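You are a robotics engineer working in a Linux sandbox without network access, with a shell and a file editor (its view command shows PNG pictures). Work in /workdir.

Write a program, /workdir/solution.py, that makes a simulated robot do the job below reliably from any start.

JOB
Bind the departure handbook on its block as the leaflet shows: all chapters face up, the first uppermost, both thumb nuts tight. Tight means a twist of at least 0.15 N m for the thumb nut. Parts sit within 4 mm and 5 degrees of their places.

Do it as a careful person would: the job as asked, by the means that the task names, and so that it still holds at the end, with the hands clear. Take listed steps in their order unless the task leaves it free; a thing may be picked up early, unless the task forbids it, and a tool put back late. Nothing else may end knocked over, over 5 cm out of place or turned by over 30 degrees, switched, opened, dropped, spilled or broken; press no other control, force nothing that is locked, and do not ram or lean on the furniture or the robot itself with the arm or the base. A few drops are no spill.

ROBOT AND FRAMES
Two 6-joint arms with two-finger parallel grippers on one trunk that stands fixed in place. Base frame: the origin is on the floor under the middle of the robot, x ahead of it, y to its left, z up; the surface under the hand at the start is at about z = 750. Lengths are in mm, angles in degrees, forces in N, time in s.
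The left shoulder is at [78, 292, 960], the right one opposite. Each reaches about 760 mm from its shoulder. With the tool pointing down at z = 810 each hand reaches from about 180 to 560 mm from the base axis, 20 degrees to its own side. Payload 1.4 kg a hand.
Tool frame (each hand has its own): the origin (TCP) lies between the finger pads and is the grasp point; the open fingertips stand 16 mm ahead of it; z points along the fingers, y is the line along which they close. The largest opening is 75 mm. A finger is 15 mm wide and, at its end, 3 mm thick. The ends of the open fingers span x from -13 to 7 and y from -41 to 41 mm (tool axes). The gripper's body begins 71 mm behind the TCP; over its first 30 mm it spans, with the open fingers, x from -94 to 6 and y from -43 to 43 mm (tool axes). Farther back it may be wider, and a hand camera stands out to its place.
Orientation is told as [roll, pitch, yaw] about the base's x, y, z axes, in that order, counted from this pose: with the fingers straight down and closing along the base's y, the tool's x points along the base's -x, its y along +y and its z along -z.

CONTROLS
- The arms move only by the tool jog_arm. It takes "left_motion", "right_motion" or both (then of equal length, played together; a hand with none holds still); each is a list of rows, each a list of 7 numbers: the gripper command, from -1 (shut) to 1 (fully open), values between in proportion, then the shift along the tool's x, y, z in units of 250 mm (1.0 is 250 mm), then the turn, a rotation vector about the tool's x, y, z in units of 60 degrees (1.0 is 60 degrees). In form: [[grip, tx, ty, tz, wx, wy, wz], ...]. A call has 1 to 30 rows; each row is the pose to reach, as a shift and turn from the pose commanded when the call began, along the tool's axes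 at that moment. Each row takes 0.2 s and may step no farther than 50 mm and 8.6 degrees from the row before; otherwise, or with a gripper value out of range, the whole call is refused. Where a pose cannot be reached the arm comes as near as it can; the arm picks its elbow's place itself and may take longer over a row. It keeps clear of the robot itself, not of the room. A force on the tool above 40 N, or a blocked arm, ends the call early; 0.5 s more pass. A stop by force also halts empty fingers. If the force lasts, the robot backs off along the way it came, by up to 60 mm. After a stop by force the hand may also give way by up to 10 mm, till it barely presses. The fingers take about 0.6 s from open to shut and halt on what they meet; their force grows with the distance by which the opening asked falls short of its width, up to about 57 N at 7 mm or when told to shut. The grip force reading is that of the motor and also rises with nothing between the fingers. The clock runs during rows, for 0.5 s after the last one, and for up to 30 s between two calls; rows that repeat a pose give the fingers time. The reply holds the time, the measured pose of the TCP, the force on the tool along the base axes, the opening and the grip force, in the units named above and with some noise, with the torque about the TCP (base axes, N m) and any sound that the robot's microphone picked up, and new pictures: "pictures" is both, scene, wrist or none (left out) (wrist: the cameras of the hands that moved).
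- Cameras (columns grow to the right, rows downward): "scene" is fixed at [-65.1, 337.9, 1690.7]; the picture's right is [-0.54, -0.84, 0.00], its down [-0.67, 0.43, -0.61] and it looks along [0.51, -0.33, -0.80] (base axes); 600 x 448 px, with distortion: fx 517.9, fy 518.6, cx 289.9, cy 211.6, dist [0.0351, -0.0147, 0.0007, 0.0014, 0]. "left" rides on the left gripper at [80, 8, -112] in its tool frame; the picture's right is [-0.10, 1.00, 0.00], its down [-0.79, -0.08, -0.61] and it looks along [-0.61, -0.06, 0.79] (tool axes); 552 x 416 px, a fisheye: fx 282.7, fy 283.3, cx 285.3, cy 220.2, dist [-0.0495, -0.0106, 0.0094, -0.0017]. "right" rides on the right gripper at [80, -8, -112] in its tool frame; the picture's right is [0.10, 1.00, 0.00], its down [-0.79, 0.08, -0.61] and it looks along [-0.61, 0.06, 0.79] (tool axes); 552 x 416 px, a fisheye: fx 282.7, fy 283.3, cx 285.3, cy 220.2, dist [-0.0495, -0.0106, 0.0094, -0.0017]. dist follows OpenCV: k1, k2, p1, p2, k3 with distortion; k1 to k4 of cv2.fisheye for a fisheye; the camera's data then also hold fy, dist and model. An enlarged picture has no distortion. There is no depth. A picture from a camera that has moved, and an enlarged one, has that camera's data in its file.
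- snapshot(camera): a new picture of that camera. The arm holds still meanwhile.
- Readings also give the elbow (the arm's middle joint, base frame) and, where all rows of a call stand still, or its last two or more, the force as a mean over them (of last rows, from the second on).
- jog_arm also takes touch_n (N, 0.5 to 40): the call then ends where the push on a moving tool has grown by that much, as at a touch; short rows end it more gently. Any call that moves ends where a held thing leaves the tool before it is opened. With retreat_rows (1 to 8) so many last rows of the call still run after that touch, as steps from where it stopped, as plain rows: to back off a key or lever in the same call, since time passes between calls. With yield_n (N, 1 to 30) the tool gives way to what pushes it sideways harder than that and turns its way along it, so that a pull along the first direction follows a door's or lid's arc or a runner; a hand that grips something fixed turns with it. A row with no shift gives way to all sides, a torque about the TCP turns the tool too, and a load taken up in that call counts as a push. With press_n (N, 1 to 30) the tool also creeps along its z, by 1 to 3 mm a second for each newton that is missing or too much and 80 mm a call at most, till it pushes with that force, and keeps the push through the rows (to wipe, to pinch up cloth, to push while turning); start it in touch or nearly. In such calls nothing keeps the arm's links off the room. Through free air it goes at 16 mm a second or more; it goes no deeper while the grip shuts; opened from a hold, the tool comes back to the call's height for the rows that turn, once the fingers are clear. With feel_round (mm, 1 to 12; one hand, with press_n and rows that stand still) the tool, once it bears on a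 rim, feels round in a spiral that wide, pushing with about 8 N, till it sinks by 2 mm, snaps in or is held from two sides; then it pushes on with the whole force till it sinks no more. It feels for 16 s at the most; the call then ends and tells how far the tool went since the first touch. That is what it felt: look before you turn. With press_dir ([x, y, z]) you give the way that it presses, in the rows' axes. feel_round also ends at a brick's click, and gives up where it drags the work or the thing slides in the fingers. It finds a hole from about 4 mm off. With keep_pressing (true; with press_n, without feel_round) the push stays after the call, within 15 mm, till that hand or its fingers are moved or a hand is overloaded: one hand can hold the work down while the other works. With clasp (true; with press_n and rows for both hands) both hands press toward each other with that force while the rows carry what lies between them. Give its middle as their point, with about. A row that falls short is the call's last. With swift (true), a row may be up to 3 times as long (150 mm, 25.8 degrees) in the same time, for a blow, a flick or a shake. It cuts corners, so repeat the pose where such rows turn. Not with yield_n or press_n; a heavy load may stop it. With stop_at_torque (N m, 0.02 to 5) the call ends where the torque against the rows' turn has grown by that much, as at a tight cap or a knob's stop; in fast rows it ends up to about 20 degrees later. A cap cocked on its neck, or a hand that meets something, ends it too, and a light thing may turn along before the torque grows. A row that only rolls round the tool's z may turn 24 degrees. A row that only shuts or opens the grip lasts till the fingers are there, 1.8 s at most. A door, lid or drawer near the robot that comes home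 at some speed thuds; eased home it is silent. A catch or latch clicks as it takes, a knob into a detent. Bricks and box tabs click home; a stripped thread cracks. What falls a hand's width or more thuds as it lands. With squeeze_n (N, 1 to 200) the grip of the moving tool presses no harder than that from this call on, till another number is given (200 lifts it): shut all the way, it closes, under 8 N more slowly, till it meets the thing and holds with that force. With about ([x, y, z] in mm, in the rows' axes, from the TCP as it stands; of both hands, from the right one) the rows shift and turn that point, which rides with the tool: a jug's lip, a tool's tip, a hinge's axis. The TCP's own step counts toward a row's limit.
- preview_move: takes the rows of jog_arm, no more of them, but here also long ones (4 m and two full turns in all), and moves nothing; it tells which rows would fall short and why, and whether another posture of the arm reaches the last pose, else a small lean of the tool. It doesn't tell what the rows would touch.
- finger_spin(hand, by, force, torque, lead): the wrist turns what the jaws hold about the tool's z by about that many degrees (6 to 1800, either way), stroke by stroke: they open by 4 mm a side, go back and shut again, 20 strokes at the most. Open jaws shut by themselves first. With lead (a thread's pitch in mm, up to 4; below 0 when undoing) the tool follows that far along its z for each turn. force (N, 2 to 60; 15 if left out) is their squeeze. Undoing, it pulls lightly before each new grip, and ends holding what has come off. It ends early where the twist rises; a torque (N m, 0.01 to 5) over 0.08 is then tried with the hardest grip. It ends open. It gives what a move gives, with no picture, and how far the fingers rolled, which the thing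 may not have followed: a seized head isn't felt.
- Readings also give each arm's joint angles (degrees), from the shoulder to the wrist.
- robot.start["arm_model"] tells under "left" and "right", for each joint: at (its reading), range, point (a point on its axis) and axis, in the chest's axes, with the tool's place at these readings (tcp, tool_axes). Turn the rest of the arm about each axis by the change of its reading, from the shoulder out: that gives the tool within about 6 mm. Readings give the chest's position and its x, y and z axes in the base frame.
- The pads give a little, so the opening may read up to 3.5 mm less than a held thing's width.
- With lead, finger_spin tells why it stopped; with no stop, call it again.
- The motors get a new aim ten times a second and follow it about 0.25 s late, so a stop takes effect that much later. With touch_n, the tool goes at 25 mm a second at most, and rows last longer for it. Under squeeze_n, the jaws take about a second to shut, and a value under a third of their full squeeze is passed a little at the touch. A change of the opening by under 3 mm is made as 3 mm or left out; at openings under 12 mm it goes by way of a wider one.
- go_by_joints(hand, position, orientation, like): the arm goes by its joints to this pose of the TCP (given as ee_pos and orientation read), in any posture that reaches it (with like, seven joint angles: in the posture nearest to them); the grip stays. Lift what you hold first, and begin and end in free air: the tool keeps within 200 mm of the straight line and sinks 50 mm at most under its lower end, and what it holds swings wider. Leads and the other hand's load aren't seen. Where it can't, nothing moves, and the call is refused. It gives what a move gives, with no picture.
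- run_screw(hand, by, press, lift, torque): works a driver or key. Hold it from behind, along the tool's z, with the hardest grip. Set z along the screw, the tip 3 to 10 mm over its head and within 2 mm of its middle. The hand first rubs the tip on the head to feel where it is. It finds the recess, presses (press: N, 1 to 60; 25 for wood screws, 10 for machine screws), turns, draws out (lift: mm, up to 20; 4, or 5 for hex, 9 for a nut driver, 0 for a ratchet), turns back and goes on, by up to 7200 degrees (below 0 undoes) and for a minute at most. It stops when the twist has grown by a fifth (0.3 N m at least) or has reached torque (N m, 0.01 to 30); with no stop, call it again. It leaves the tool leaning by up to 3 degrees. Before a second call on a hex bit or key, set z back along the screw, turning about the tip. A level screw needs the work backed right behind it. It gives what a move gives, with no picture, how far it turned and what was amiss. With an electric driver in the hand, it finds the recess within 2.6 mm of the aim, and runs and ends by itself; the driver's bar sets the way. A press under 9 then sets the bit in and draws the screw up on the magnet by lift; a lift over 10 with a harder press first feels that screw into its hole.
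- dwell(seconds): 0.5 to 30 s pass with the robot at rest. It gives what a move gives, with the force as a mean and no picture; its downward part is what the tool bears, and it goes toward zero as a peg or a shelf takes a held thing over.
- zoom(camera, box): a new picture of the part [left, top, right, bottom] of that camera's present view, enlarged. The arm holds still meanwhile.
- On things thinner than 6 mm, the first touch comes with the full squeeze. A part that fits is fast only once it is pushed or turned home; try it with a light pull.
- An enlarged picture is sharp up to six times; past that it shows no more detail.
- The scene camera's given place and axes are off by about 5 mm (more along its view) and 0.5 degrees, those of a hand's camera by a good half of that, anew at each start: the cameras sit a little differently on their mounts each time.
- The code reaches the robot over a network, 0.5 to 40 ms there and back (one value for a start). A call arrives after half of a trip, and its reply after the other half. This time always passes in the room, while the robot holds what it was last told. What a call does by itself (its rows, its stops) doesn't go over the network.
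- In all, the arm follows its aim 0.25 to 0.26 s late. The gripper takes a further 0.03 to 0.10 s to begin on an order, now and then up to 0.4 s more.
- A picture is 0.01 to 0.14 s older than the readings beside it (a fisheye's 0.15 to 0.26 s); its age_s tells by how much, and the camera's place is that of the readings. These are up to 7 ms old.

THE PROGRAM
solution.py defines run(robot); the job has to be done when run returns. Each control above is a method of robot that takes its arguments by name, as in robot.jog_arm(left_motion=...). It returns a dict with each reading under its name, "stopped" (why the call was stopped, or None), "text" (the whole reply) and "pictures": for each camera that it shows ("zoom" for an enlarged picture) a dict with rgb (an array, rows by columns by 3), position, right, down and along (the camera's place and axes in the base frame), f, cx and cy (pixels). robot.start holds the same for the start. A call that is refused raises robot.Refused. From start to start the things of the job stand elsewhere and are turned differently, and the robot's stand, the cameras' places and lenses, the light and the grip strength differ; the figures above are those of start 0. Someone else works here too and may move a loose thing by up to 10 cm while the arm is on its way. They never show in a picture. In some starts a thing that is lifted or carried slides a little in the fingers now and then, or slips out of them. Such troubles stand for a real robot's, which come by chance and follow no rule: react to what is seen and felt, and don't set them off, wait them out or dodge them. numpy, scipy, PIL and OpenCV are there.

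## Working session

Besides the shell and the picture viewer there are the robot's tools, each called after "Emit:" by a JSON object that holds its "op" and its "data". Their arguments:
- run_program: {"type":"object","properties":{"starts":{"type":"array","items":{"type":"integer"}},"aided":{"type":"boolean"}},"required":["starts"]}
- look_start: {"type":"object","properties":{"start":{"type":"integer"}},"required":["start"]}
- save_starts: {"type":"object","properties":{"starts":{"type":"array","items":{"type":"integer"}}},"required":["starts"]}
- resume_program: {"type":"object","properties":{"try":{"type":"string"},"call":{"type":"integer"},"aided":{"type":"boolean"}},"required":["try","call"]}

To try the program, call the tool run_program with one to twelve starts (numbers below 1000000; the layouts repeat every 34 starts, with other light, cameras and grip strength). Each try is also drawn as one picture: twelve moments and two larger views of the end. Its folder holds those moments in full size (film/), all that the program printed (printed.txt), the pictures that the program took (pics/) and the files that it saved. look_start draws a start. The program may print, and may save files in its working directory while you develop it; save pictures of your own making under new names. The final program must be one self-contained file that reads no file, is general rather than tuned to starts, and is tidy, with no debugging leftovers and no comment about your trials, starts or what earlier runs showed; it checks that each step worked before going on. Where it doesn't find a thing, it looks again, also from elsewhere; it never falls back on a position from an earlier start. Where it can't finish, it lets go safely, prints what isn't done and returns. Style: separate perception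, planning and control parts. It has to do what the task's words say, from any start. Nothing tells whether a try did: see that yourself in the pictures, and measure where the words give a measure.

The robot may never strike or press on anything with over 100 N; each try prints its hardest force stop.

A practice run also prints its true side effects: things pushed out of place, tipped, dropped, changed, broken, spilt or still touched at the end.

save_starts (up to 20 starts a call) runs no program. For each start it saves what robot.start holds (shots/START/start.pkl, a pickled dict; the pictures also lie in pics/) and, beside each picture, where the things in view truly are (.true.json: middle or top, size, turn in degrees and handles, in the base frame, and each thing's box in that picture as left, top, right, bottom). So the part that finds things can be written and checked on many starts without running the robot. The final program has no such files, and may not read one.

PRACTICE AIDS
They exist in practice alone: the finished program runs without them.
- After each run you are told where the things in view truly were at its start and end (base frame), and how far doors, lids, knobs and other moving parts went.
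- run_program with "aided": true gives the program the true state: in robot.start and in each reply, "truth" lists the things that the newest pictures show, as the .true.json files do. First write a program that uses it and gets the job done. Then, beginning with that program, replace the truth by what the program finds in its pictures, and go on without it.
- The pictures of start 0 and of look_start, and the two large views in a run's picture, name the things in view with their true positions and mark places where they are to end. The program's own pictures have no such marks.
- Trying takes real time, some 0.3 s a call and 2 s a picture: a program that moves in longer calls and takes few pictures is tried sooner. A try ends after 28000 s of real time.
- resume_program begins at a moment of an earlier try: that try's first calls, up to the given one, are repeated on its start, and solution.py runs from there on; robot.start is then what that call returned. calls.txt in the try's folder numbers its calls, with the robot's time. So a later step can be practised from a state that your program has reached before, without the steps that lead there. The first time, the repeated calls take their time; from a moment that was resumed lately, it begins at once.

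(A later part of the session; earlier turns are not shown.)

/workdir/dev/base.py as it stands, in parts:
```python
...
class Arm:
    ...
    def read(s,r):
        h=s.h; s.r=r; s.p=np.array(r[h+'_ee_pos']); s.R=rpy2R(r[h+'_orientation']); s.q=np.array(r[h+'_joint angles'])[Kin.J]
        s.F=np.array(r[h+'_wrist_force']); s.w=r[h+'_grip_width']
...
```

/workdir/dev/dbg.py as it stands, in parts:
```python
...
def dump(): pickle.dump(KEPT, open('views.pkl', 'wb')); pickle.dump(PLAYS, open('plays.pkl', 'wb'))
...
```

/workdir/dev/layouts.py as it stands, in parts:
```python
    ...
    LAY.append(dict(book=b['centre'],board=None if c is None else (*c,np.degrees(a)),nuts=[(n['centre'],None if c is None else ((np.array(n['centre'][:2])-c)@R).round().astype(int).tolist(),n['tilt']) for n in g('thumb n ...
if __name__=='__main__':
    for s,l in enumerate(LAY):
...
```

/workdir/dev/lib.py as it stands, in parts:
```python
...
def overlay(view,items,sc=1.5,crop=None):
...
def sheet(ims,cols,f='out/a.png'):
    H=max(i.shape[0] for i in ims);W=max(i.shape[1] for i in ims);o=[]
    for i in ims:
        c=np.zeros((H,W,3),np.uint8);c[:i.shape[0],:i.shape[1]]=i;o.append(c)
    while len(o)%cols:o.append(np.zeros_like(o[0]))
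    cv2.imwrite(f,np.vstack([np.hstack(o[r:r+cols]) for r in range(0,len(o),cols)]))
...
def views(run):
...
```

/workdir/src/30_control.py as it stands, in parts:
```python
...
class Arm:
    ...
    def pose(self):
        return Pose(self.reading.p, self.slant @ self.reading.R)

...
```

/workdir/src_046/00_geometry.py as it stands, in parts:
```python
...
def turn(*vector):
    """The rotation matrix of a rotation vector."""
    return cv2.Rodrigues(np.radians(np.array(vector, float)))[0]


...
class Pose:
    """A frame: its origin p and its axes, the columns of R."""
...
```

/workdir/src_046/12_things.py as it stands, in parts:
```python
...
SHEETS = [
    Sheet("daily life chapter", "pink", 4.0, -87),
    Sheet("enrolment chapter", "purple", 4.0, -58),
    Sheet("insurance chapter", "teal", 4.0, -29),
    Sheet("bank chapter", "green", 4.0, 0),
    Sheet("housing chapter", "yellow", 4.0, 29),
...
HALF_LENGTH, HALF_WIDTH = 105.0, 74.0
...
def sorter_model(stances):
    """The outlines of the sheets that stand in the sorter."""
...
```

```bash
cd /workdir && grep -E '^sorter|^rpre|^=====|^shut|^calibrate|^TROUBLE|^slots' runs/048_start160/log.txt | cut -c1-150 | head -40; cat dev/lib.py; cat src/10_vision.py
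```

```text
===== find the sorter and the book 1.5 1
calibrate right [0.94 1.03 1.06] [4.2 -1.3 -8.2] [0. 0.2 -0. ] 0.89
sorter [484.5 -299.3 915. ] [1.2 -4.6 -10.2] 0.79
slots [-45, 75, -105, 15, 105, -75, 45, -15]
calibrate left [0.97 1.02 1.02] [1.6 0.6 -1.8] [0.1 0.1 -0. ] 0.97
===== put on the daily life chapter 5.4 19
sorter [480.9 -307. 916.7] [-0.4 -0.8 -10.1] 0.83 [0.1 -0.1 -0.1] [0.1 0. -0. ] 0.97
rpre [-3.1 3.3 7. ] [0.8 0.1 0.5] 0.72
shut 3.1 [1.1 0.7 0.6]
===== put on the enrolment chapter 58.7 77
sorter [473. -293.8 911.8] [2.2 0.3 -10.2] 0.86 [-0.2 0.2 0.1] [0. -0. 0.] 0.89
rpre [-2.9 5.5 7.4] [1.1 -0.3 0.7] 0.81
shut 3.1 [-2.3 -0.1 0.7]
===== put on the insurance chapter 122.3 175
sorter [480.3 -315.9 911. ] [-3.3 0.4 -9.9] 0.81 [0.1 -0.2 -0.3] [-0. 0.2 0. ] 0.89
rpre [-4.4 4.8 10.7] [1.2 -0.1 0.8] 0.81
shut 3.1 [-0.4 0.1 0.3]
===== put on the bank chapter 200.1 292
sorter [478.4 -299. 915.6] [2.2 -0.6 -10.1] 0.88 [-0.2 0.2 -0. ] [0.1 0. 0. ] 0.91
rpre [-3.2 3.3 5.2] [0.8 -0.1 0.1] 0.84
shut 3.1 [0.1 -0.5 -0.5]
===== put on the housing chapter 242.4 354
sorter [469.7 -294.1 910.7] [1.3 0.5 -10.4] 0.84 [0.4 -0.1 0.2] [0.2 -0.1 0. ] 0.88
rpre [-1.2 5.5 4.9] [1. -0.2 0.5] 0.87
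shut 3.1 [-1.8 -1.5 0.4]
TROUBLE the right arm was stopped: stopped in row 6 (right hand): the held thing left the tool; the commanded pose is now the measured one
sorter [471.3 -291.5 914.5] [0.3 -0.2 -10.1] 0.81 [1.6 -0.2 -0.1] [0. -0.1 0.1] 0.8
rpre [-0.2 0. 3.4] [0.7 -0.1 0.1] 0.89
shut 3.1 [-1.2 0. -0.8]
===== put on the flight chapter 310.2 451
sorter [471. -291.9 914.9] [-0. 0. -10.1] 0.08 [-0.7 0.1 0.3] [1.2 0.2 -0. ] 0.21
sorter [471. -291.9 914.9] [-0. 0. -10.1] 0.03 [5.7 1. -31.9] [-3.8 0.3 -0.3] 0.69
rpre [1. -6.7 -3. ] [-0.1 -0.7 -0.2] 0.3
TROUBLE the flight chapter is not where it was seen
sorter [471. -291.9 914.9] [0. -0. -10.1] 0.25 [-0.8 0.1 0.9] [0. 0.1 -0. ] 0.18
sorter [471. -291.9 914.9] [0. -0. -10.1] 0.04 [-1.3 0.5 -31.7] [-3.6 0.8 -1.1] 0.62
rpre [0.4 -7. -3.6] [-0. -0.7 -0. ] 0.25
TROUBLE the flight chapter is not where it was seen
sorter [471. -291.9 914.9] [-0. 0. -10.1] 0.26 [-0.7 0.1 1. ] [0.1 0.2 -0. ] 0.19
sorter [471. -291.9 914.9] [-0. 0. -10.1] 0.0 [-1.3 0.7 -32.7] [-4. 0.7 -1.3] 0.67
import glob,json,pickle,time,sys
for _f in sorted(glob.glob('/workdir/src/*.py')): exec(compile(open(_f).read(),_f,'exec'))
np.set_printoptions(precision=2,suppress=True,linewidth=220)
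def dbg(*a,level=1): print(*a)
def ps(P): return f"{P.p.round(1)} {turn_of(P.R).round(1)}"
def loadpic(f):
    d=json.load(open(f[:-4]+'.json'));d['rgb']=cv2.imread(f)[:,:,::-1].copy()
    if 'dist' in d:d['dist']=np.array(d['dist'])
    return d
def overlay(view,items,sc=1.5,crop=None):
    im=cv2.resize(np.clip(view.rgb[:,:,::-1],0,255).astype(np.uint8),None,fx=sc,fy=sc,interpolation=cv2.INTER_CUBIC)
    for model,pose in items:
        pts,found,nr,st=match_edges(view,model(pose.inv@view.pose.p),pose,3)
        if not len(pts):continue
        px=view.project(pose@pts)
        for a,b,s in zip(px,found,st):
            ok=s>0.15 and np.linalg.norm(a-b)<1.5
            cv2.circle(im,tuple((((a+.5)*sc-.5)*16).astype(int).tolist()),14,(0,255,0) if ok else (255,0,255),-1,cv2.LINE_AA,4)
    if crop is not None:
        c=((view.project(crop[0])[0]+.5)*sc).astype(np.float32);im=cv2.getRectSubPix(im,crop[1],(float(c[0]),float(c[1])))
    return im
def sheet(ims,cols,f='out/a.png'):
    H=max(i.shape[0] for i in ims);W=max(i.shape[1] for i in ims);o=[]
    for i in ims:
        c=np.zeros((H,W,3),np.uint8);c[:i.shape[0],:i.shape[1]]=i;o.append(c)
    while len(o)%cols:o.append(np.zeros_like(o[0]))
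    cv2.imwrite(f,np.vstack([np.hstack(o[r:r+cols]) for r in range(0,len(o),cols)]))
def hs(rgb):
    r,g,b=np.moveaxis(np.log(rgb+6.0),-1,0);u,v=(r-g)/2**.5,(r+g-2*b)/6**.5
    return np.degrees(np.arctan2(v,u))%360,np.hypot(u,v),(r+g+b)/3
def keep(v): pass
def note(**k): pass
def views(run):
    out=[]
    for d in pickle.load(open(glob.glob(f'/workdir/runs/{run}/views.pkl')[0],'rb')):
        v=View.__new__(View);v.rgb=d['rgb'].astype(np.float32);v.pose=Pose(d['p'],d['R']);v.focal=d['focal'];v.centre=d['centre'];v.model=d['model'];v.dist=d['dist'];v.tag=d['tag'];v.solids=[]
        for f in d['solids']:
            s=Solid.__new__(Solid);s.faces=f;v.solids.append(s)
        v.n={a:Pose(*b) if isinstance(b,tuple) and len(b)==2 and np.shape(b[1])==(3,3) else b for a,b in d['notes'].items()};out.append(v)
    return out
# ======================================================================================
# Perception: pictures, colours, and models fitted to edges
# ======================================================================================

# Hue, its tolerance, and the least and most saturation, in log-opponent colour.
HUES = {
    "red": (31, 13, 0.45, 9), "pink": (19, 18, 0.13, 0.62), "orange": (62, 13, 0.5, 9),
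    "yellow": (84, 11, 0.45, 9), "green": (158, 24, 0.2, 9), "teal": (208, 18, 0.2, 9),
    "navy": (255, 17, 0.2, 9), "purple": (294, 22, 0.22, 9), "wood": (72, 18, 0.2, 0.68),
    "brass": (68, 36, 0.42, 9), "grey": (0, 999, -1, 0.15),
}


def tone(rgb):
    """The hue, saturation and brightness of white-balanced pixels."""
    r, g, b = np.moveaxis(np.log(rgb + 6.0), -1, 0)
    u, v = (r - g) / 2 ** 0.5, (r + g - 2 * b) / 6 ** 0.5
    return np.degrees(np.arctan2(v, u)), np.hypot(u, v), (r + g + b) / 3


def likeness(rgb, colour):
    """How well pixels match a named colour, from 0 to 1."""
    hue, saturation, brightness = tone(rgb)
    if colour == "black":
        return np.clip((4.45 - brightness) / 0.3, 0, 1) * np.clip(3 - saturation / 0.13, 0, 1)
    middle, tolerance, least, most = HUES[colour]
    off = (hue - middle + 180) % 360 - 180
    return (np.clip(2 - 1.5 * np.abs(off) / tolerance, 0, 1)
            * np.clip(0.5 + (saturation - least) / 0.14, 0, 1)
            * np.clip(0.5 + (most - saturation) / 0.14, 0, 1))


class Solid:
    """A convex body that may hide things from a camera."""

    def __init__(self, corners):
        self.faces = np.unique(ConvexHull(corners).equations.round(5), axis=0)

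    def hides(self, eye, points):
        start = self.faces[:, :3] @ eye + self.faces[:, 3]
        rate = (points - eye) @ self.faces[:, :3].T + 1e-9
        cross = -start / rate
        enter = np.where(rate < 0, cross, 0).max(1)
        leave = np.where(rate > 0, cross, 1).min(1)
        return np.maximum(enter, 0) < np.minimum(leave, 1) - 1e-4


def box_corners(low, high):
    return np.array(list(itertools.product(*zip(low, high))), float)


def hand_parts(width):
    """The corners of the gripper's fingers and body, a little enlarged (tool axes)."""
    finger = np.array([[8, -1, 19], [-14, -1, 19], [8, 5, 19], [-14, 5, 19], [8, -1, -75],
                       [8, 31, -55], [8, 31, -75], [-94, -1, -60], [-94, 25, -60]])
    fingers = [(finger + Y * width / 2) * [1, side, 1] for side in (-1, 1)]
    return fingers + [box_corners([-94, -56, -140], [8, 56, -62])]


class View:
    """A picture with its camera's pose and lens, and what stands in its way."""

    def __init__(self, picture, correction=Pose(), balance=(1, 1, 1), solids=()):
        rgb = np.asarray(picture["rgb"], np.float32) * np.float32(balance)
        self.rgb = cv2.GaussianBlur(rgb, (0, 0), 0.7)
        axes = Rotation.from_matrix(np.c_[picture["right"], picture["down"], picture["along"]])
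        self.pose = correction @ Pose(picture["position"], axes.as_matrix())
        self.focal = np.array([picture["f"], picture.get("fy", picture["f"])])
        self.model, self.dist = picture.get("model"), picture.get("dist")
        self.centre = np.array([picture["cx"], picture["cy"]]) - (0.5 if self.model else 0.0)
        self.solids = list(solids)

    def behind(self, boxes):
        """The same view, with boxes (frame, low, high) in its way as well."""
        view = copy.copy(self)
        view.solids = self.solids + [Solid(frame @ box_corners(*box)) for frame, *box in boxes]
        return view

    def project(self, points):
        local = self.pose.inv @ np.reshape(points, (-1, 3))
        if self.model == "fisheye":
            radius = np.hypot(local[:, 0], local[:, 1]) + 1e-9
            angle = np.arctan2(radius, local[:, 2])
            bent = angle * np.polyval(np.r_[self.dist[::-1], 1], np.minimum(angle, 1.5) ** 2)
            flat = local[:, :2] * (bent / radius)[:, None]
        else:
            flat = local[:, :2] / np.maximum(local[:, 2:], 1e-3)
            if self.model:
                square = np.minimum((flat ** 2).sum(1, keepdims=True), 1)
                flat = flat * (1 + self.dist[0] * square + self.dist[1] * square ** 2)
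        return flat * self.focal + self.centre

    def sees(self, points):
        points = np.reshape(points, (-1, 3))
        pixels = self.project(points)
        seen = ((pixels > 3) & (pixels < np.array(self.rgb.shape[1::-1]) - 4)).all(1)
        if self.model == "fisheye":
            seen &= np.linalg.norm((pixels - self.centre) / self.focal, axis=1) < 0.98
        for solid in self.solids:
            seen[seen] = ~solid.hides(self.pose.p, points[seen])
        return seen

    def at(self, pixels):
        """The colours at an array of pixel positions."""
        grid = np.clip(pixels, -9, 9999).astype(np.float32).reshape(len(pixels), -1, 2)
        rgb = cv2.remap(self.rgb, grid, None, cv2.INTER_LINEAR, borderMode=cv2.BORDER_REPLICATE)
        return rgb.reshape(*pixels.shape[:-1], 3)

    def colours(self, points):
        """The colours at an array of points in space."""
        return self.at(self.project(points).reshape(*points.shape[:-1], 2))

    def share(self, points, colour):
        """How much of the visible ones of these points has the colour."""
        points = points[self.sees(points)]
        return float(likeness(self.colours(points), colour).mean()) if len(points) else 0.0


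def grid_points(low, high, z, step):
    xs, ys = (np.arange(a, b + 1e-6, step) for a, b in zip(low, high))
    return np.stack(np.meshgrid(xs, ys, [z], indexing="ij"), -1)[:, :, 0]


def patch(low, high, step=4.0, z=0.0):
    return grid_points(low, high, z, step).reshape(-1, 3)


def search_plane(view, pattern, frame, extent, yaws, step=3.0, count=1):
    """Finds where a pattern of (points, colour, weight) lies best in a frame's xy plane.

    Returns (pose, score) for the best places; a perfect and wholly visible match scores 1.
    """
    reach = int(max(np.linalg.norm(points, axis=1).max() for points, _, _ in pattern) / step) + 2
    half = (np.ceil(np.divide(extent, step)) + reach) * step
    grid = frame @ grid_points(-half, half, 0, step)
    seen = view.sees(grid).reshape(grid.shape[:2])
    rgb = view.colours(grid)
    maps = {colour: np.float32((2 * likeness(rgb, colour) - 1) * seen) for _, colour, _ in pattern}
    maps = {colour: cv2.GaussianBlur(sharp, (0, 0), 0.6) for colour, sharp in maps.items()}
    scores = np.zeros((len(yaws), *seen.shape), np.float32)
    for score, yaw in zip(scores, yaws):
        kernels = {colour: np.zeros((2 * reach + 1,) * 2, np.float32) for colour in maps}
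        for points, colour, weight in pattern:
            cells = np.round(points @ turn(0, 0, yaw).T / step).astype(int)[:, :2] + reach
            np.add.at(kernels[colour], tuple(cells.T), weight / len(points))
        for colour, kernel in kernels.items():
            score += cv2.filter2D(maps[colour], -1, kernel, borderType=cv2.BORDER_CONSTANT)
    scores = scores[:, reach:-reach, reach:-reach] / sum(abs(weight) for _, _, weight in pattern)
    grid, places = grid[reach:-reach, reach:-reach], []
    for _ in range(count):
        k, i, j = np.unravel_index(scores.argmax(), scores.shape)
        places.append((Pose(grid[i, j], frame.R @ turn(0, 0, yaws[k])), float(scores[k, i, j])))
        scores[:, np.linalg.norm(grid - grid[i, j], axis=2) < 22] = -1
    return places


def best_of(findings):
    """The best one of several (pose, score)."""
    return max(findings, key=lambda finding: finding[1])


class Edges:
    """Points on a model's edges, each with its edge's direction and the coloured side."""

    def __init__(self):
        self.rows = np.zeros((0, 3, 3))
        self.colours = np.zeros(0, "U12")
        self.solids = []

    def add(self, points, along, inward, colour):
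        self.rows = np.vstack([self.rows, np.stack(np.broadcast_arrays(points, along, inward), 1)])
        self.colours = np.r_[self.colours, [colour] * len(points)]

    def include(self, other, pose):
        points, along, inward = other.rows.transpose(1, 0, 2)
        moved = np.stack([pose @ points, along @ pose.R.T, inward @ pose.R.T], 1)
        self.rows = np.vstack([self.rows, moved])
        self.colours = np.r_[self.colours, other.colours]

    def keep(self, chosen):
        self.rows, self.colours = self.rows[chosen], self.colours[chosen]

    def line(self, a, b, inward, colour, step=5.0):
        a, b = np.array(a, float), np.array(b, float)
        count = max(2, int(np.linalg.norm(b - a) / step))
        shares = (np.arange(count)[:, None] + 0.75) / (count + 0.5)
        self.add(a + shares * (b - a), unit(b - a), unit(inward), colour)

    def arc(self, centre, radius, angles, side, colour):
        """A level arc; side is 1 where the colour lies outside it and -1 where inside."""
        angles = np.radians(angles)
        outward = np.c_[np.cos(angles), np.sin(angles), 0 * angles]
        self.add(centre + radius * outward, np.cross(Z, outward), side * outward, colour)

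    def outline(self, low, high, eye, colour, step=5.0):
        """The silhouette of a box as seen from the eye."""
        bounds = np.array([low, high], float)
        facing = np.array([eye < bounds[0], eye > bounds[1]])
        for k, (i, j) in enumerate([(1, 2), (2, 0), (0, 1)]):
            for m, n in itertools.product((0, 1), repeat=2):
                if facing[m, i] != facing[n, j]:
                    ends, inward = bounds.copy(), np.zeros(3)
                    ends[:, i], ends[:, j] = bounds[m, i], bounds[n, j]
                    inward[i], inward[j] = 1 - 2 * m, 1 - 2 * n
                    self.line(*ends, inward, colour, step)


def match_edges(view, edges, pose, reach):
    """Looks across each visible edge, up to reach pixels, for the end of its colour.

    Returns the model's points, the pixels found, the outward normals and the matches' strengths.
    """
    seen = view.sees(pose @ edges.rows[:, 0])
    for solid in edges.solids:
        seen[seen] = ~solid.hides(pose.inv @ view.pose.p, edges.rows[seen, 0])
    if not seen.any():
        return np.zeros((0, 3)), np.zeros((0, 2)), np.zeros((0, 2)), np.zeros(0)
    (points, along, inward), colours = edges.rows[seen].transpose(1, 0, 2), edges.colours[seen]
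    pixels = view.project(pose @ points)
    normals = unit(view.project(pose @ (points + 0.1 * along)) - pixels)[:, ::-1] * [1, -1]
    inside = view.project(pose @ (points + 0.1 * inward)) - pixels
    normals *= np.where((normals * inside).sum(1, keepdims=True) > 0, -1, 1)
    offsets = np.arange(-reach - 3, reach + 3.1, 0.5)
    rgb = view.at(pixels[:, None] + offsets[None, :, None] * normals[:, None])
    like = np.zeros(rgb.shape[:2])
    for colour in set(colours) - {"any"}:
        like[colours == colour] = likeness(rgb[colours == colour], colour)
    shifted = [np.s_[:, 6 + k:len(offsets) - 6 + k] for k in range(-6, 7)]
    ending = (np.mean([like[s] for s in shifted[1:5]], 0)
              * (1 - 0.8 * np.mean([like[s] for s in shifted[9:]], 0)))
    change = np.linalg.norm(rgb[shifted[8]] - rgb[shifted[4]], axis=2)
    ending[colours == "any"] = (change / (change + 12))[colours == "any"]
    peak = (change >= np.roll(change, 1, 1)) & (change >= np.roll(change, -1, 1))
    peak[:, [0, -1]] = False
    strength = peak * ending * change / (change + 8)
    best = np.clip((strength * (1 - 0.3 * (offsets[6:-6] / reach) ** 2)).argmax(1), 1, None)
    rows = np.arange(len(best))
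    a, b, c = (change[rows, best + k] for k in (-1, 0, 1))
    found = offsets[6 + best] + 0.25 * np.clip((c - a) / (2 * b - a - c + 1e-6), -1, 1)
    return points, pixels + found[:, None] * normals, normals, strength[rows, best]


def fit_edges(view, model, guess, reaches, spread=(15, 15, 15, 5, 5, 5)):
    """Moves a model from a guessed pose onto its edges in the picture.

    model(eye) gives the edges in the model's frame, and spread how far the guess may be off along
    and about the model's axes. Returns the pose and the share of the edges that bear it out.
    """
    spread, state = np.array(spread, float), np.zeros(6)

    def posed(x):
        return guess @ Pose(x[:3] * spread[:3], turn(*(x[3:] * spread[3:])))

    for reach in reaches:
        pose = posed(state)
        edges = model(pose.inv @ view.pose.p)
        points, found, normals, strength = match_edges(view, edges, pose, reach)
        if (strength > 0.15).sum() < 8:
            return guess, 0.0

        def misses(x):
            return ((view.project(posed(x) @ points) - found) * normals).sum(1)

        for scale in np.array([1, 0.7, 0.5, 0.35, 0.25]) * max(reach, 3) * 0.8:
            miss = misses(state)
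            J = np.array([(misses(state + 0.01 * e) - miss) / 0.01 for e in np.eye(6)]).T
            weight = (strength > 0.15) * strength / scale ** 2 / (1 + (miss / scale) ** 2) ** 2
            state -= np.linalg.solve(J.T * weight @ J + np.eye(6), J.T @ (weight * miss) + state)
    return posed(state), float(((np.abs(misses(state)) < 1.5) & (strength > 0.15)).mean())
```

```bash
cd /workdir && cat > dev/t49.py <<'EOF'
exec(open('dev/lib.py').read())
V=[v for v in views('048_start160') if v.tag in('rlook','rpre') and 'S' in v.n]
slots=[-45, 75, -105, 15, 105, -75, 45, -15]
ims=[]
for v in V:
    k=v.n['k']
    if k<4: continue
    st={s:Pose([0,y,-HALF_WIDTH],turn(-90,0,0)) for s,y in zip(SHEETS[k:],slots[k:])}
    ims.append(overlay(v,[(sorter_model(st),v.n['S'])],1.2))
sheet(ims[2:8],3)
EOF
python3 dev/t49.py
```

```text
(no output)
```

View /workdir/out/a.png

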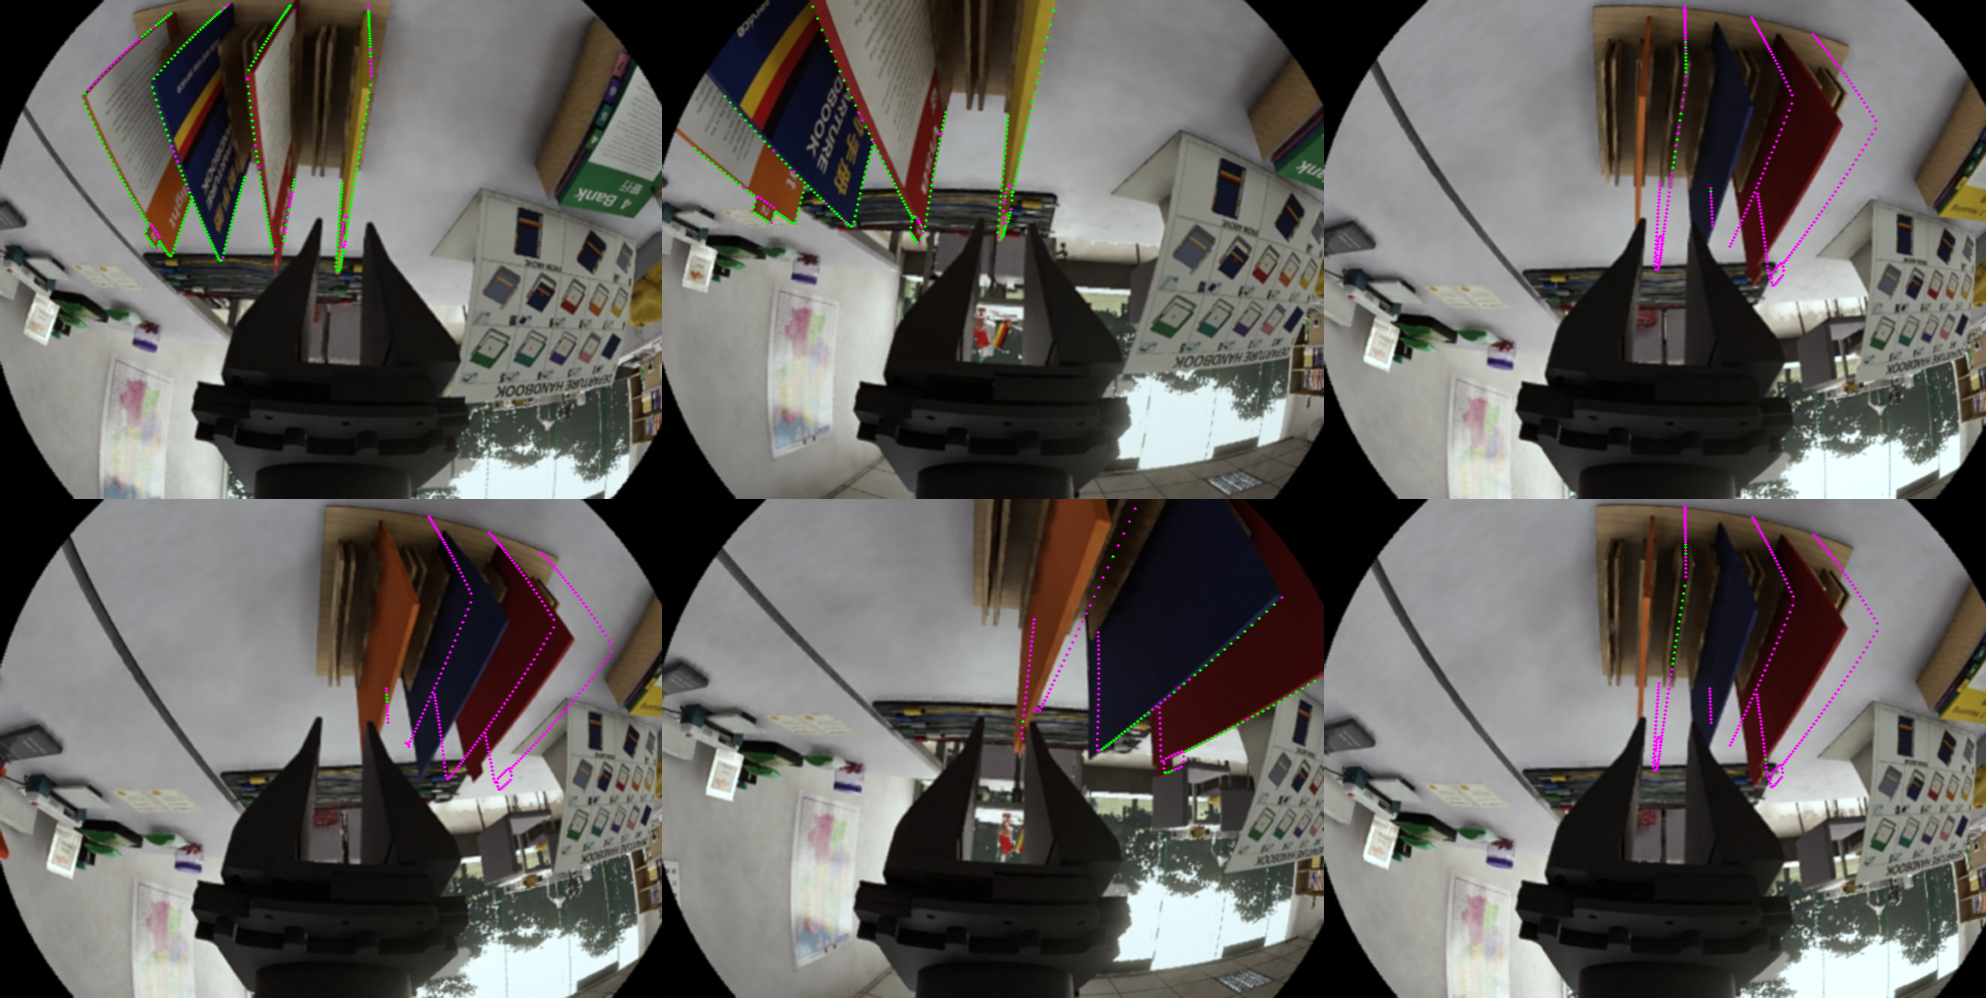

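```bash
cd /workdir && cat > dev/t50.py <<'EOF'
import glob,re,numpy as np
np.set_printoptions(precision=2,suppress=True,linewidth=200)
num=lambda l:[float(x) for x in re.findall(r'-?\d+\.?\d*',l)]
A=[];B=[]
for d in sorted(glob.glob('runs/03[589]*')+glob.glob('runs/04[068]*')):
    last=None;J=[]
    for l in open(d+'/log.txt'):
        if l.startswith('sorter'):
            n=num(l)
            if len(n)>7:
                A.append((d,n[6],n[13],*(np.array(n[:3])-last)))
            last=np.array(n[:3])
        if l.startswith('rpre'): B.append((d,*num(l)))
a=np.array([x[1:] for x in A]);b=np.array([x[1:] for x in B])
print(len(a),'sorter support pct',np.percentile(a[:,0],[0,2,5,10,50]),'own',np.percentile(a[:,1],[0,2,5,10,50]))
print('jump',np.percentile(abs(a[:,2:]),[50,90,99,100],axis=0))
for x in A:
    if (x[1]<.6 or x[2]<.6) and '160' not in x[0]: print(x[0],np.array(x[1:]))
print('rpre',np.percentile(abs(b[:,:3]),[50,90,99,100],axis=0),np.percentile(b[:,6],[0,2,5,10,50]))
for x in B:
    if x[7]<.6 and '160' not in x[0]: print(x[0],np.array(x[1:]))
EOF
python3 dev/t50.py; ls runs/031*/views.pkl | head -3; nproc
```

```text
565 sorter support pct [0.   0.34 0.68 0.72 0.82] own [0.16 0.61 0.69 0.76 0.91]
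jump [[ 2.5   3.8   1.5 ]
 [ 8.4  10.66  4.26]
 [13.54 17.88  7.91]
 [15.   22.2  10.  ]]
runs/035_start89 [ 0.6   0.59  1.5   5.4  -2.9 ]
runs/038_start110 [ 0.58  0.62 -0.4   4.8  -2.2 ]
runs/039_start102 [ 0.31  0.34 -0.2  -0.5   0.  ]
runs/040_start134 [ 0.68  0.58  1.4  -8.9   0.2 ]
runs/046_start104 [0.43 0.51 0.7  0.9  0.  ]
runs/046_start84 [ 0.48  0.51  0.5  -0.5   0.7 ]
runs/048_start155 [ 0.31  0.16 -0.2  -2.    0.4 ]
rpre [[ 1.2   2.1   2.2 ]
 [ 3.5   5.5   5.7 ]
 [ 5.34  8.34  8.74]
 [ 7.4  11.5  12.3 ]] [0.25 0.52 0.63 0.68 0.8 ]
runs/035_start64 [-3.5   2.8   3.7   0.7   0.2  -0.2   0.45]
runs/035_start64 [-4.3   2.3   4.1   0.7   0.2  -0.1   0.54]
runs/038_start114 [-1.5  -4.8  -0.2  -1.7   0.4   0.    0.56]
runs/038_start114 [-2.3  -3.3   2.2  -1.5  -0.3   0.2   0.52]
runs/038_start114 [-2.1  -3.5   2.2  -1.4  -0.5   0.1   0.55]
runs/038_start114 [ 0.   -4.   -0.1  -0.   -0.   -0.1   0.44]
runs/039_start64 [-4.6   3.7   4.2   0.7   0.1   0.1   0.51]
runs/039_start64 [-4.8   4.2   4.9   0.9   0.    0.1   0.57]
runs/040_start134 [-4.9   2.6   5.2   0.2   0.1   0.3   0.57]
runs/040_start134 [-3.6   1.4   4.2  -0.1  -0.3  -0.    0.42]
runs/040_start134 [-3.4  -0.3   2.8  -0.1  -0.1  -0.3   0.59]
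runs/040_start134 [-3.5   1.2   4.3  -0.1  -0.4  -0.1   0.46]
runs/040_start134 [-0.    0.6  -0.1   0.    0.   -0.2   0.32]
runs/046_start98 [-4.5   3.5   3.2   0.6   0.2   0.1   0.59]
runs/048_start162 [-1.    4.5   5.2   0.6   0.    1.4   0.53]
runs/048_start162 [-3.5   3.1   6.6   0.7  -0.2   1.3   0.53]
2ls: cannot access 'runs/031*/views.pkl': No such file or directory
```

```bash
cd /workdir && ls runs/*/views.pkl | wc -l; ls runs/*/views.pkl | cut -d/ -f2 | tr '\n' ' '; cat > dev/t51.py <<'EOF'
exec(open('dev/lib.py').read())
import re
slots=[-45, 75, -105, 15, 105, -75, 45, -15]
out=[]
for f in sorted(glob.glob('runs/*/views.pkl')):
    run=f.split('/')[1]
    try: V=[v for v in views(run) if v.tag in('rlook','rpre') and 'S' in v.n and 'stance' in v.n]
    except Exception as e: print(run,e);continue
    L=[l for l in open(f'runs/{run}/log.txt') if l.startswith('rpre') or l.startswith('sorter') and l.count('[')>2]
    if len(L)!=len(V): print(run,len(L),len(V));continue
    for v,l in zip(V,L):
        n=[float(x) for x in re.findall(r'-?\d+\.?\d*',l)]
        out.append(dict(run=run,tag=v.tag,rgb=v.rgb.astype(np.uint8),p=v.pose.p,R=v.pose.R,focal=v.focal,centre=v.centre,model=v.model,dist=v.dist,solids=[s.faces for s in v.solids],notes=dict(S=(v.n['S'].p,v.n['S'].R),k=v.n['k'],stance=(v.n['stance'].p,v.n['stance'].R),sup=n[6],run=run)))
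import os;os.makedirs('runs/zz_sorter',exist_ok=True)
pickle.dump(out,open('runs/zz_sorter/views.pkl','wb'));print(len(out))
EOF
python3 dev/t51.py
```

```text
85
010_start15 010_start2 010_start21 010_start4 011_start15 011_start2 013_start5 014_start3 015_start3 016_start3 017_start3 018_start3 019_start3 020_start3 021_start3 022_start3 023_start3 024_start11 024_start16 024_start33 027_start33 028_start33 029_start61 030_start66 032_start12 032_start13 032_start17 032_start52 032_start55 033_start55 034_start55 036_start17 037_start13 037_start17 037_start21 037_start25 037_start8 039_start102 039_start115 039_start127 039_start37 039_start43 039_start51 039_start58 039_start64 040_start103 040_start117 040_start123 040_start129 040_start134 040_start62 040_start63 040_start67 040_start70 040_start71 040_start75 040_start86 042_start62 043_start62 044_start62 045_start62 046_start101 046_start104 046_start109 046_start120 046_start133 046_start147 046_start151 046_start157 046_start72 046_start73 046_start84 046_start98 048_start140 048_start141 048_start142 048_start145 048_start150 048_start154 048_start155 048_start160 048_start162 048_start167 048_start168 048_start169 010_start15 1 0
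010_start2 1 0
010_start21 1 0
010_start4 1 0
011_start15 1 0
011_start2 1 0
013_start5 3 0
029_start61 6 0
030_start66 12 0
739
```

```bash
cd /workdir && mv runs/zz_sorter out/zz_sorter && cat > dev/t52.py <<'EOF'
exec(open('dev/lib.py').read())
slots=[-45, 75, -105, 15, 105, -75, 45, -15]
V=views('../out/zz_sorter')
def stances(k): return {s:Pose([0,y,-HALF_WIDTH],turn(-90,0,0)) for s,y in zip(SHEETS[k:],slots[k:])}
if __name__=='__main__':
  ims=[]
  for v in V:
    if v.n['sup']<.56 and '160' not in v.n['run']:
        st=stances(v.n['k'])
        if v.tag=='rpre': st[SHEETS[v.n['k']]]=v.n['stance']
        im=overlay(v,[(sorter_model(st),v.n['S'])],1.2)[:330,120:600].copy()
        cv2.putText(im,f"{v.n['run']} {v.tag} {v.n['k']} {v.n['sup']}",(5,320),0,.5,(0,255,255),1);ims.append(im)
  sheet(ims,4)
EOF
python3 dev/t52.py
```

```text
Traceback (most recent call last):
  File "/workdir/dev/t52.py", line 12, in <module>
    cv2.putText(im,f"{v.n['run']} {v.tag} {v.n['k']} {v.n['sup']}",(5,320),0,.5,(0,255,255),1);ims.append(im)
    ~~~~~~~~~~~^^^^^^^^^^^^^^^^^^^^^^^^^^^^^^^^^^^^^^^^^^^^^^^^^^^^^^^^^^^^^^^^^^^^^^^^^^^^^^^
cv2.error: OpenCV(4.12.0) :-1: error: (-5:Bad argument) in function 'putText'
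> Overload resolution failed:
>  - Layout of the output array img is incompatible with cv::Mat
>  - Expected Ptr<cv::UMat> for argument 'img'
```

View /workdir/out/a.png

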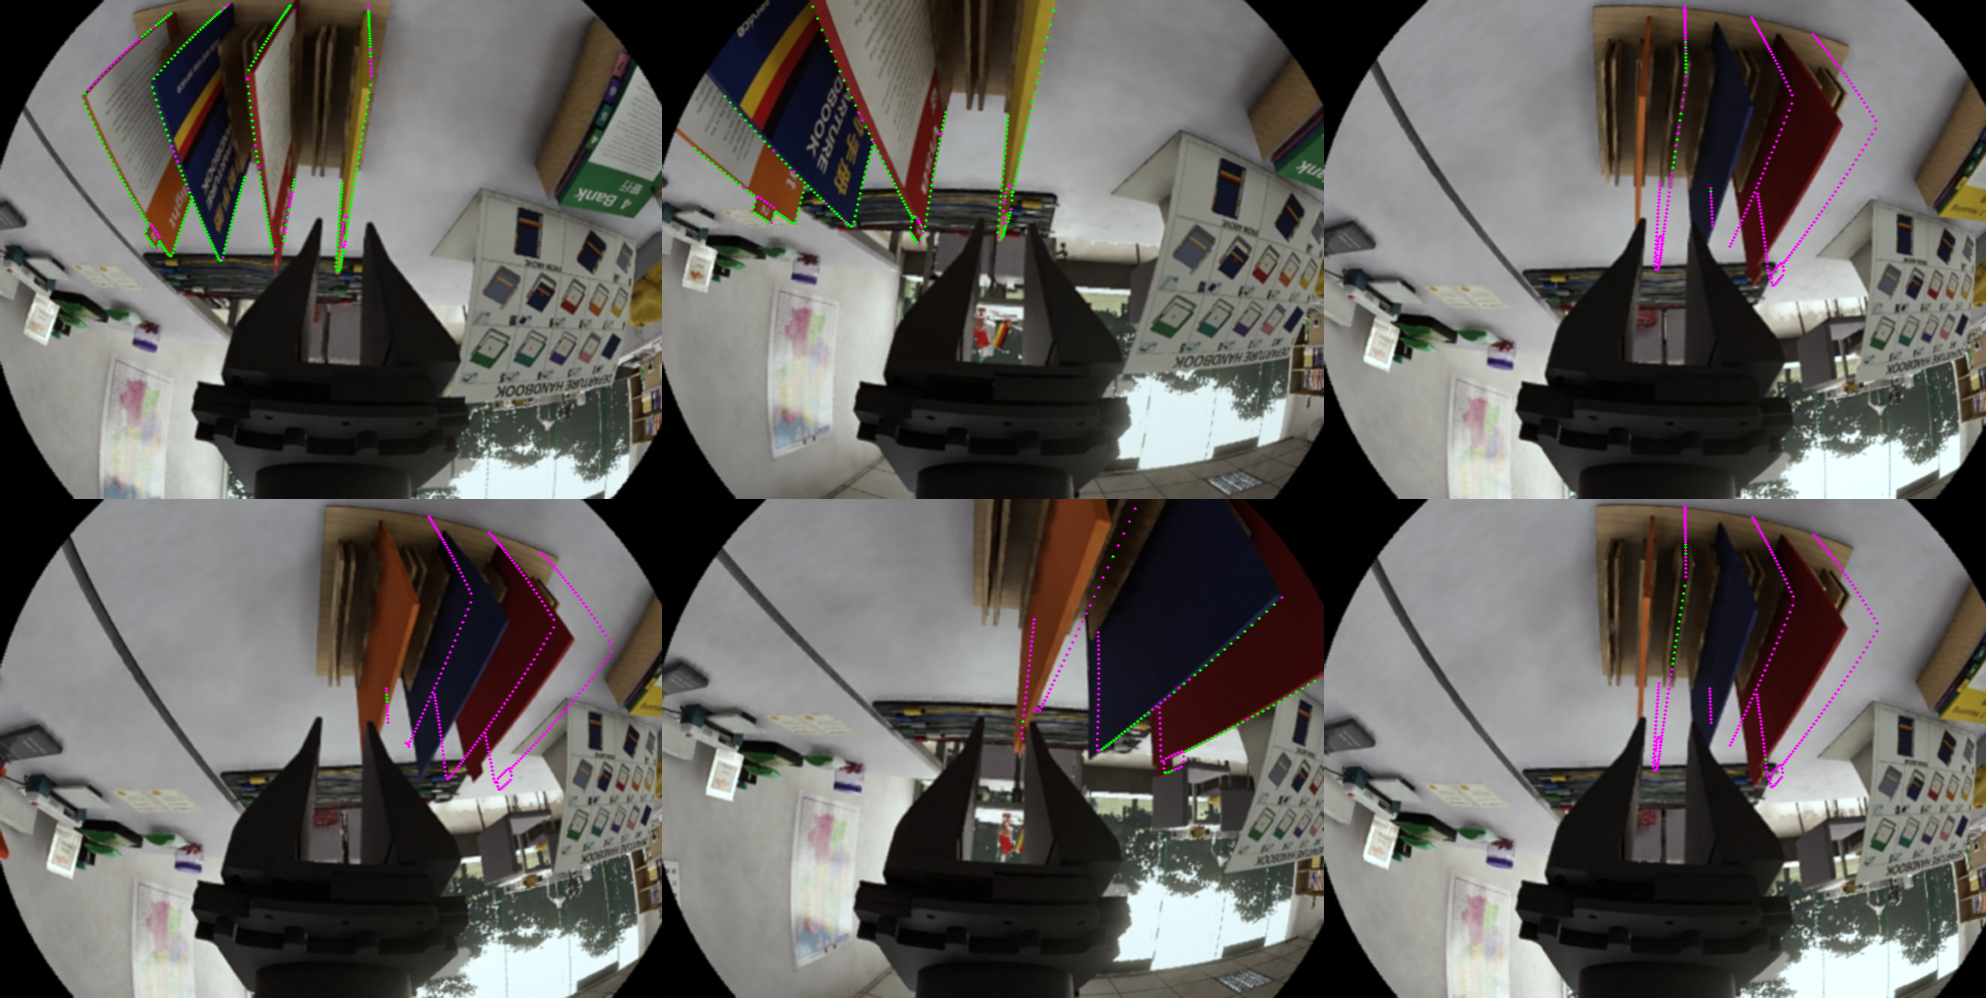

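```bash
cd /workdir && sed -i 's/\[:330,120:600\]\.copy()/[:330,120:600]/; s/        cv2.putText(im/        im=np.ascontiguousarray(im);cv2.putText(im/' dev/t52.py && sed -n 9,14p dev/t52.py && python3 dev/t52.py && ls -la out/a.png
```

```text
        st=stances(v.n['k'])
        if v.tag=='rpre': st[SHEETS[v.n['k']]]=v.n['stance']
        im=overlay(v,[(sorter_model(st),v.n['S'])],1.2)[:330,120:600]
        im=np.ascontiguousarray(im);cv2.putText(im,f"{v.n['run']} {v.tag} {v.n['k']} {v.n['sup']}",(5,320),0,.5,(0,255,255),1);ims.append(im)
  sheet(ims,4)
-rw-r--r-- 1 agent agent 1839550 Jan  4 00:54 out/a.png
```

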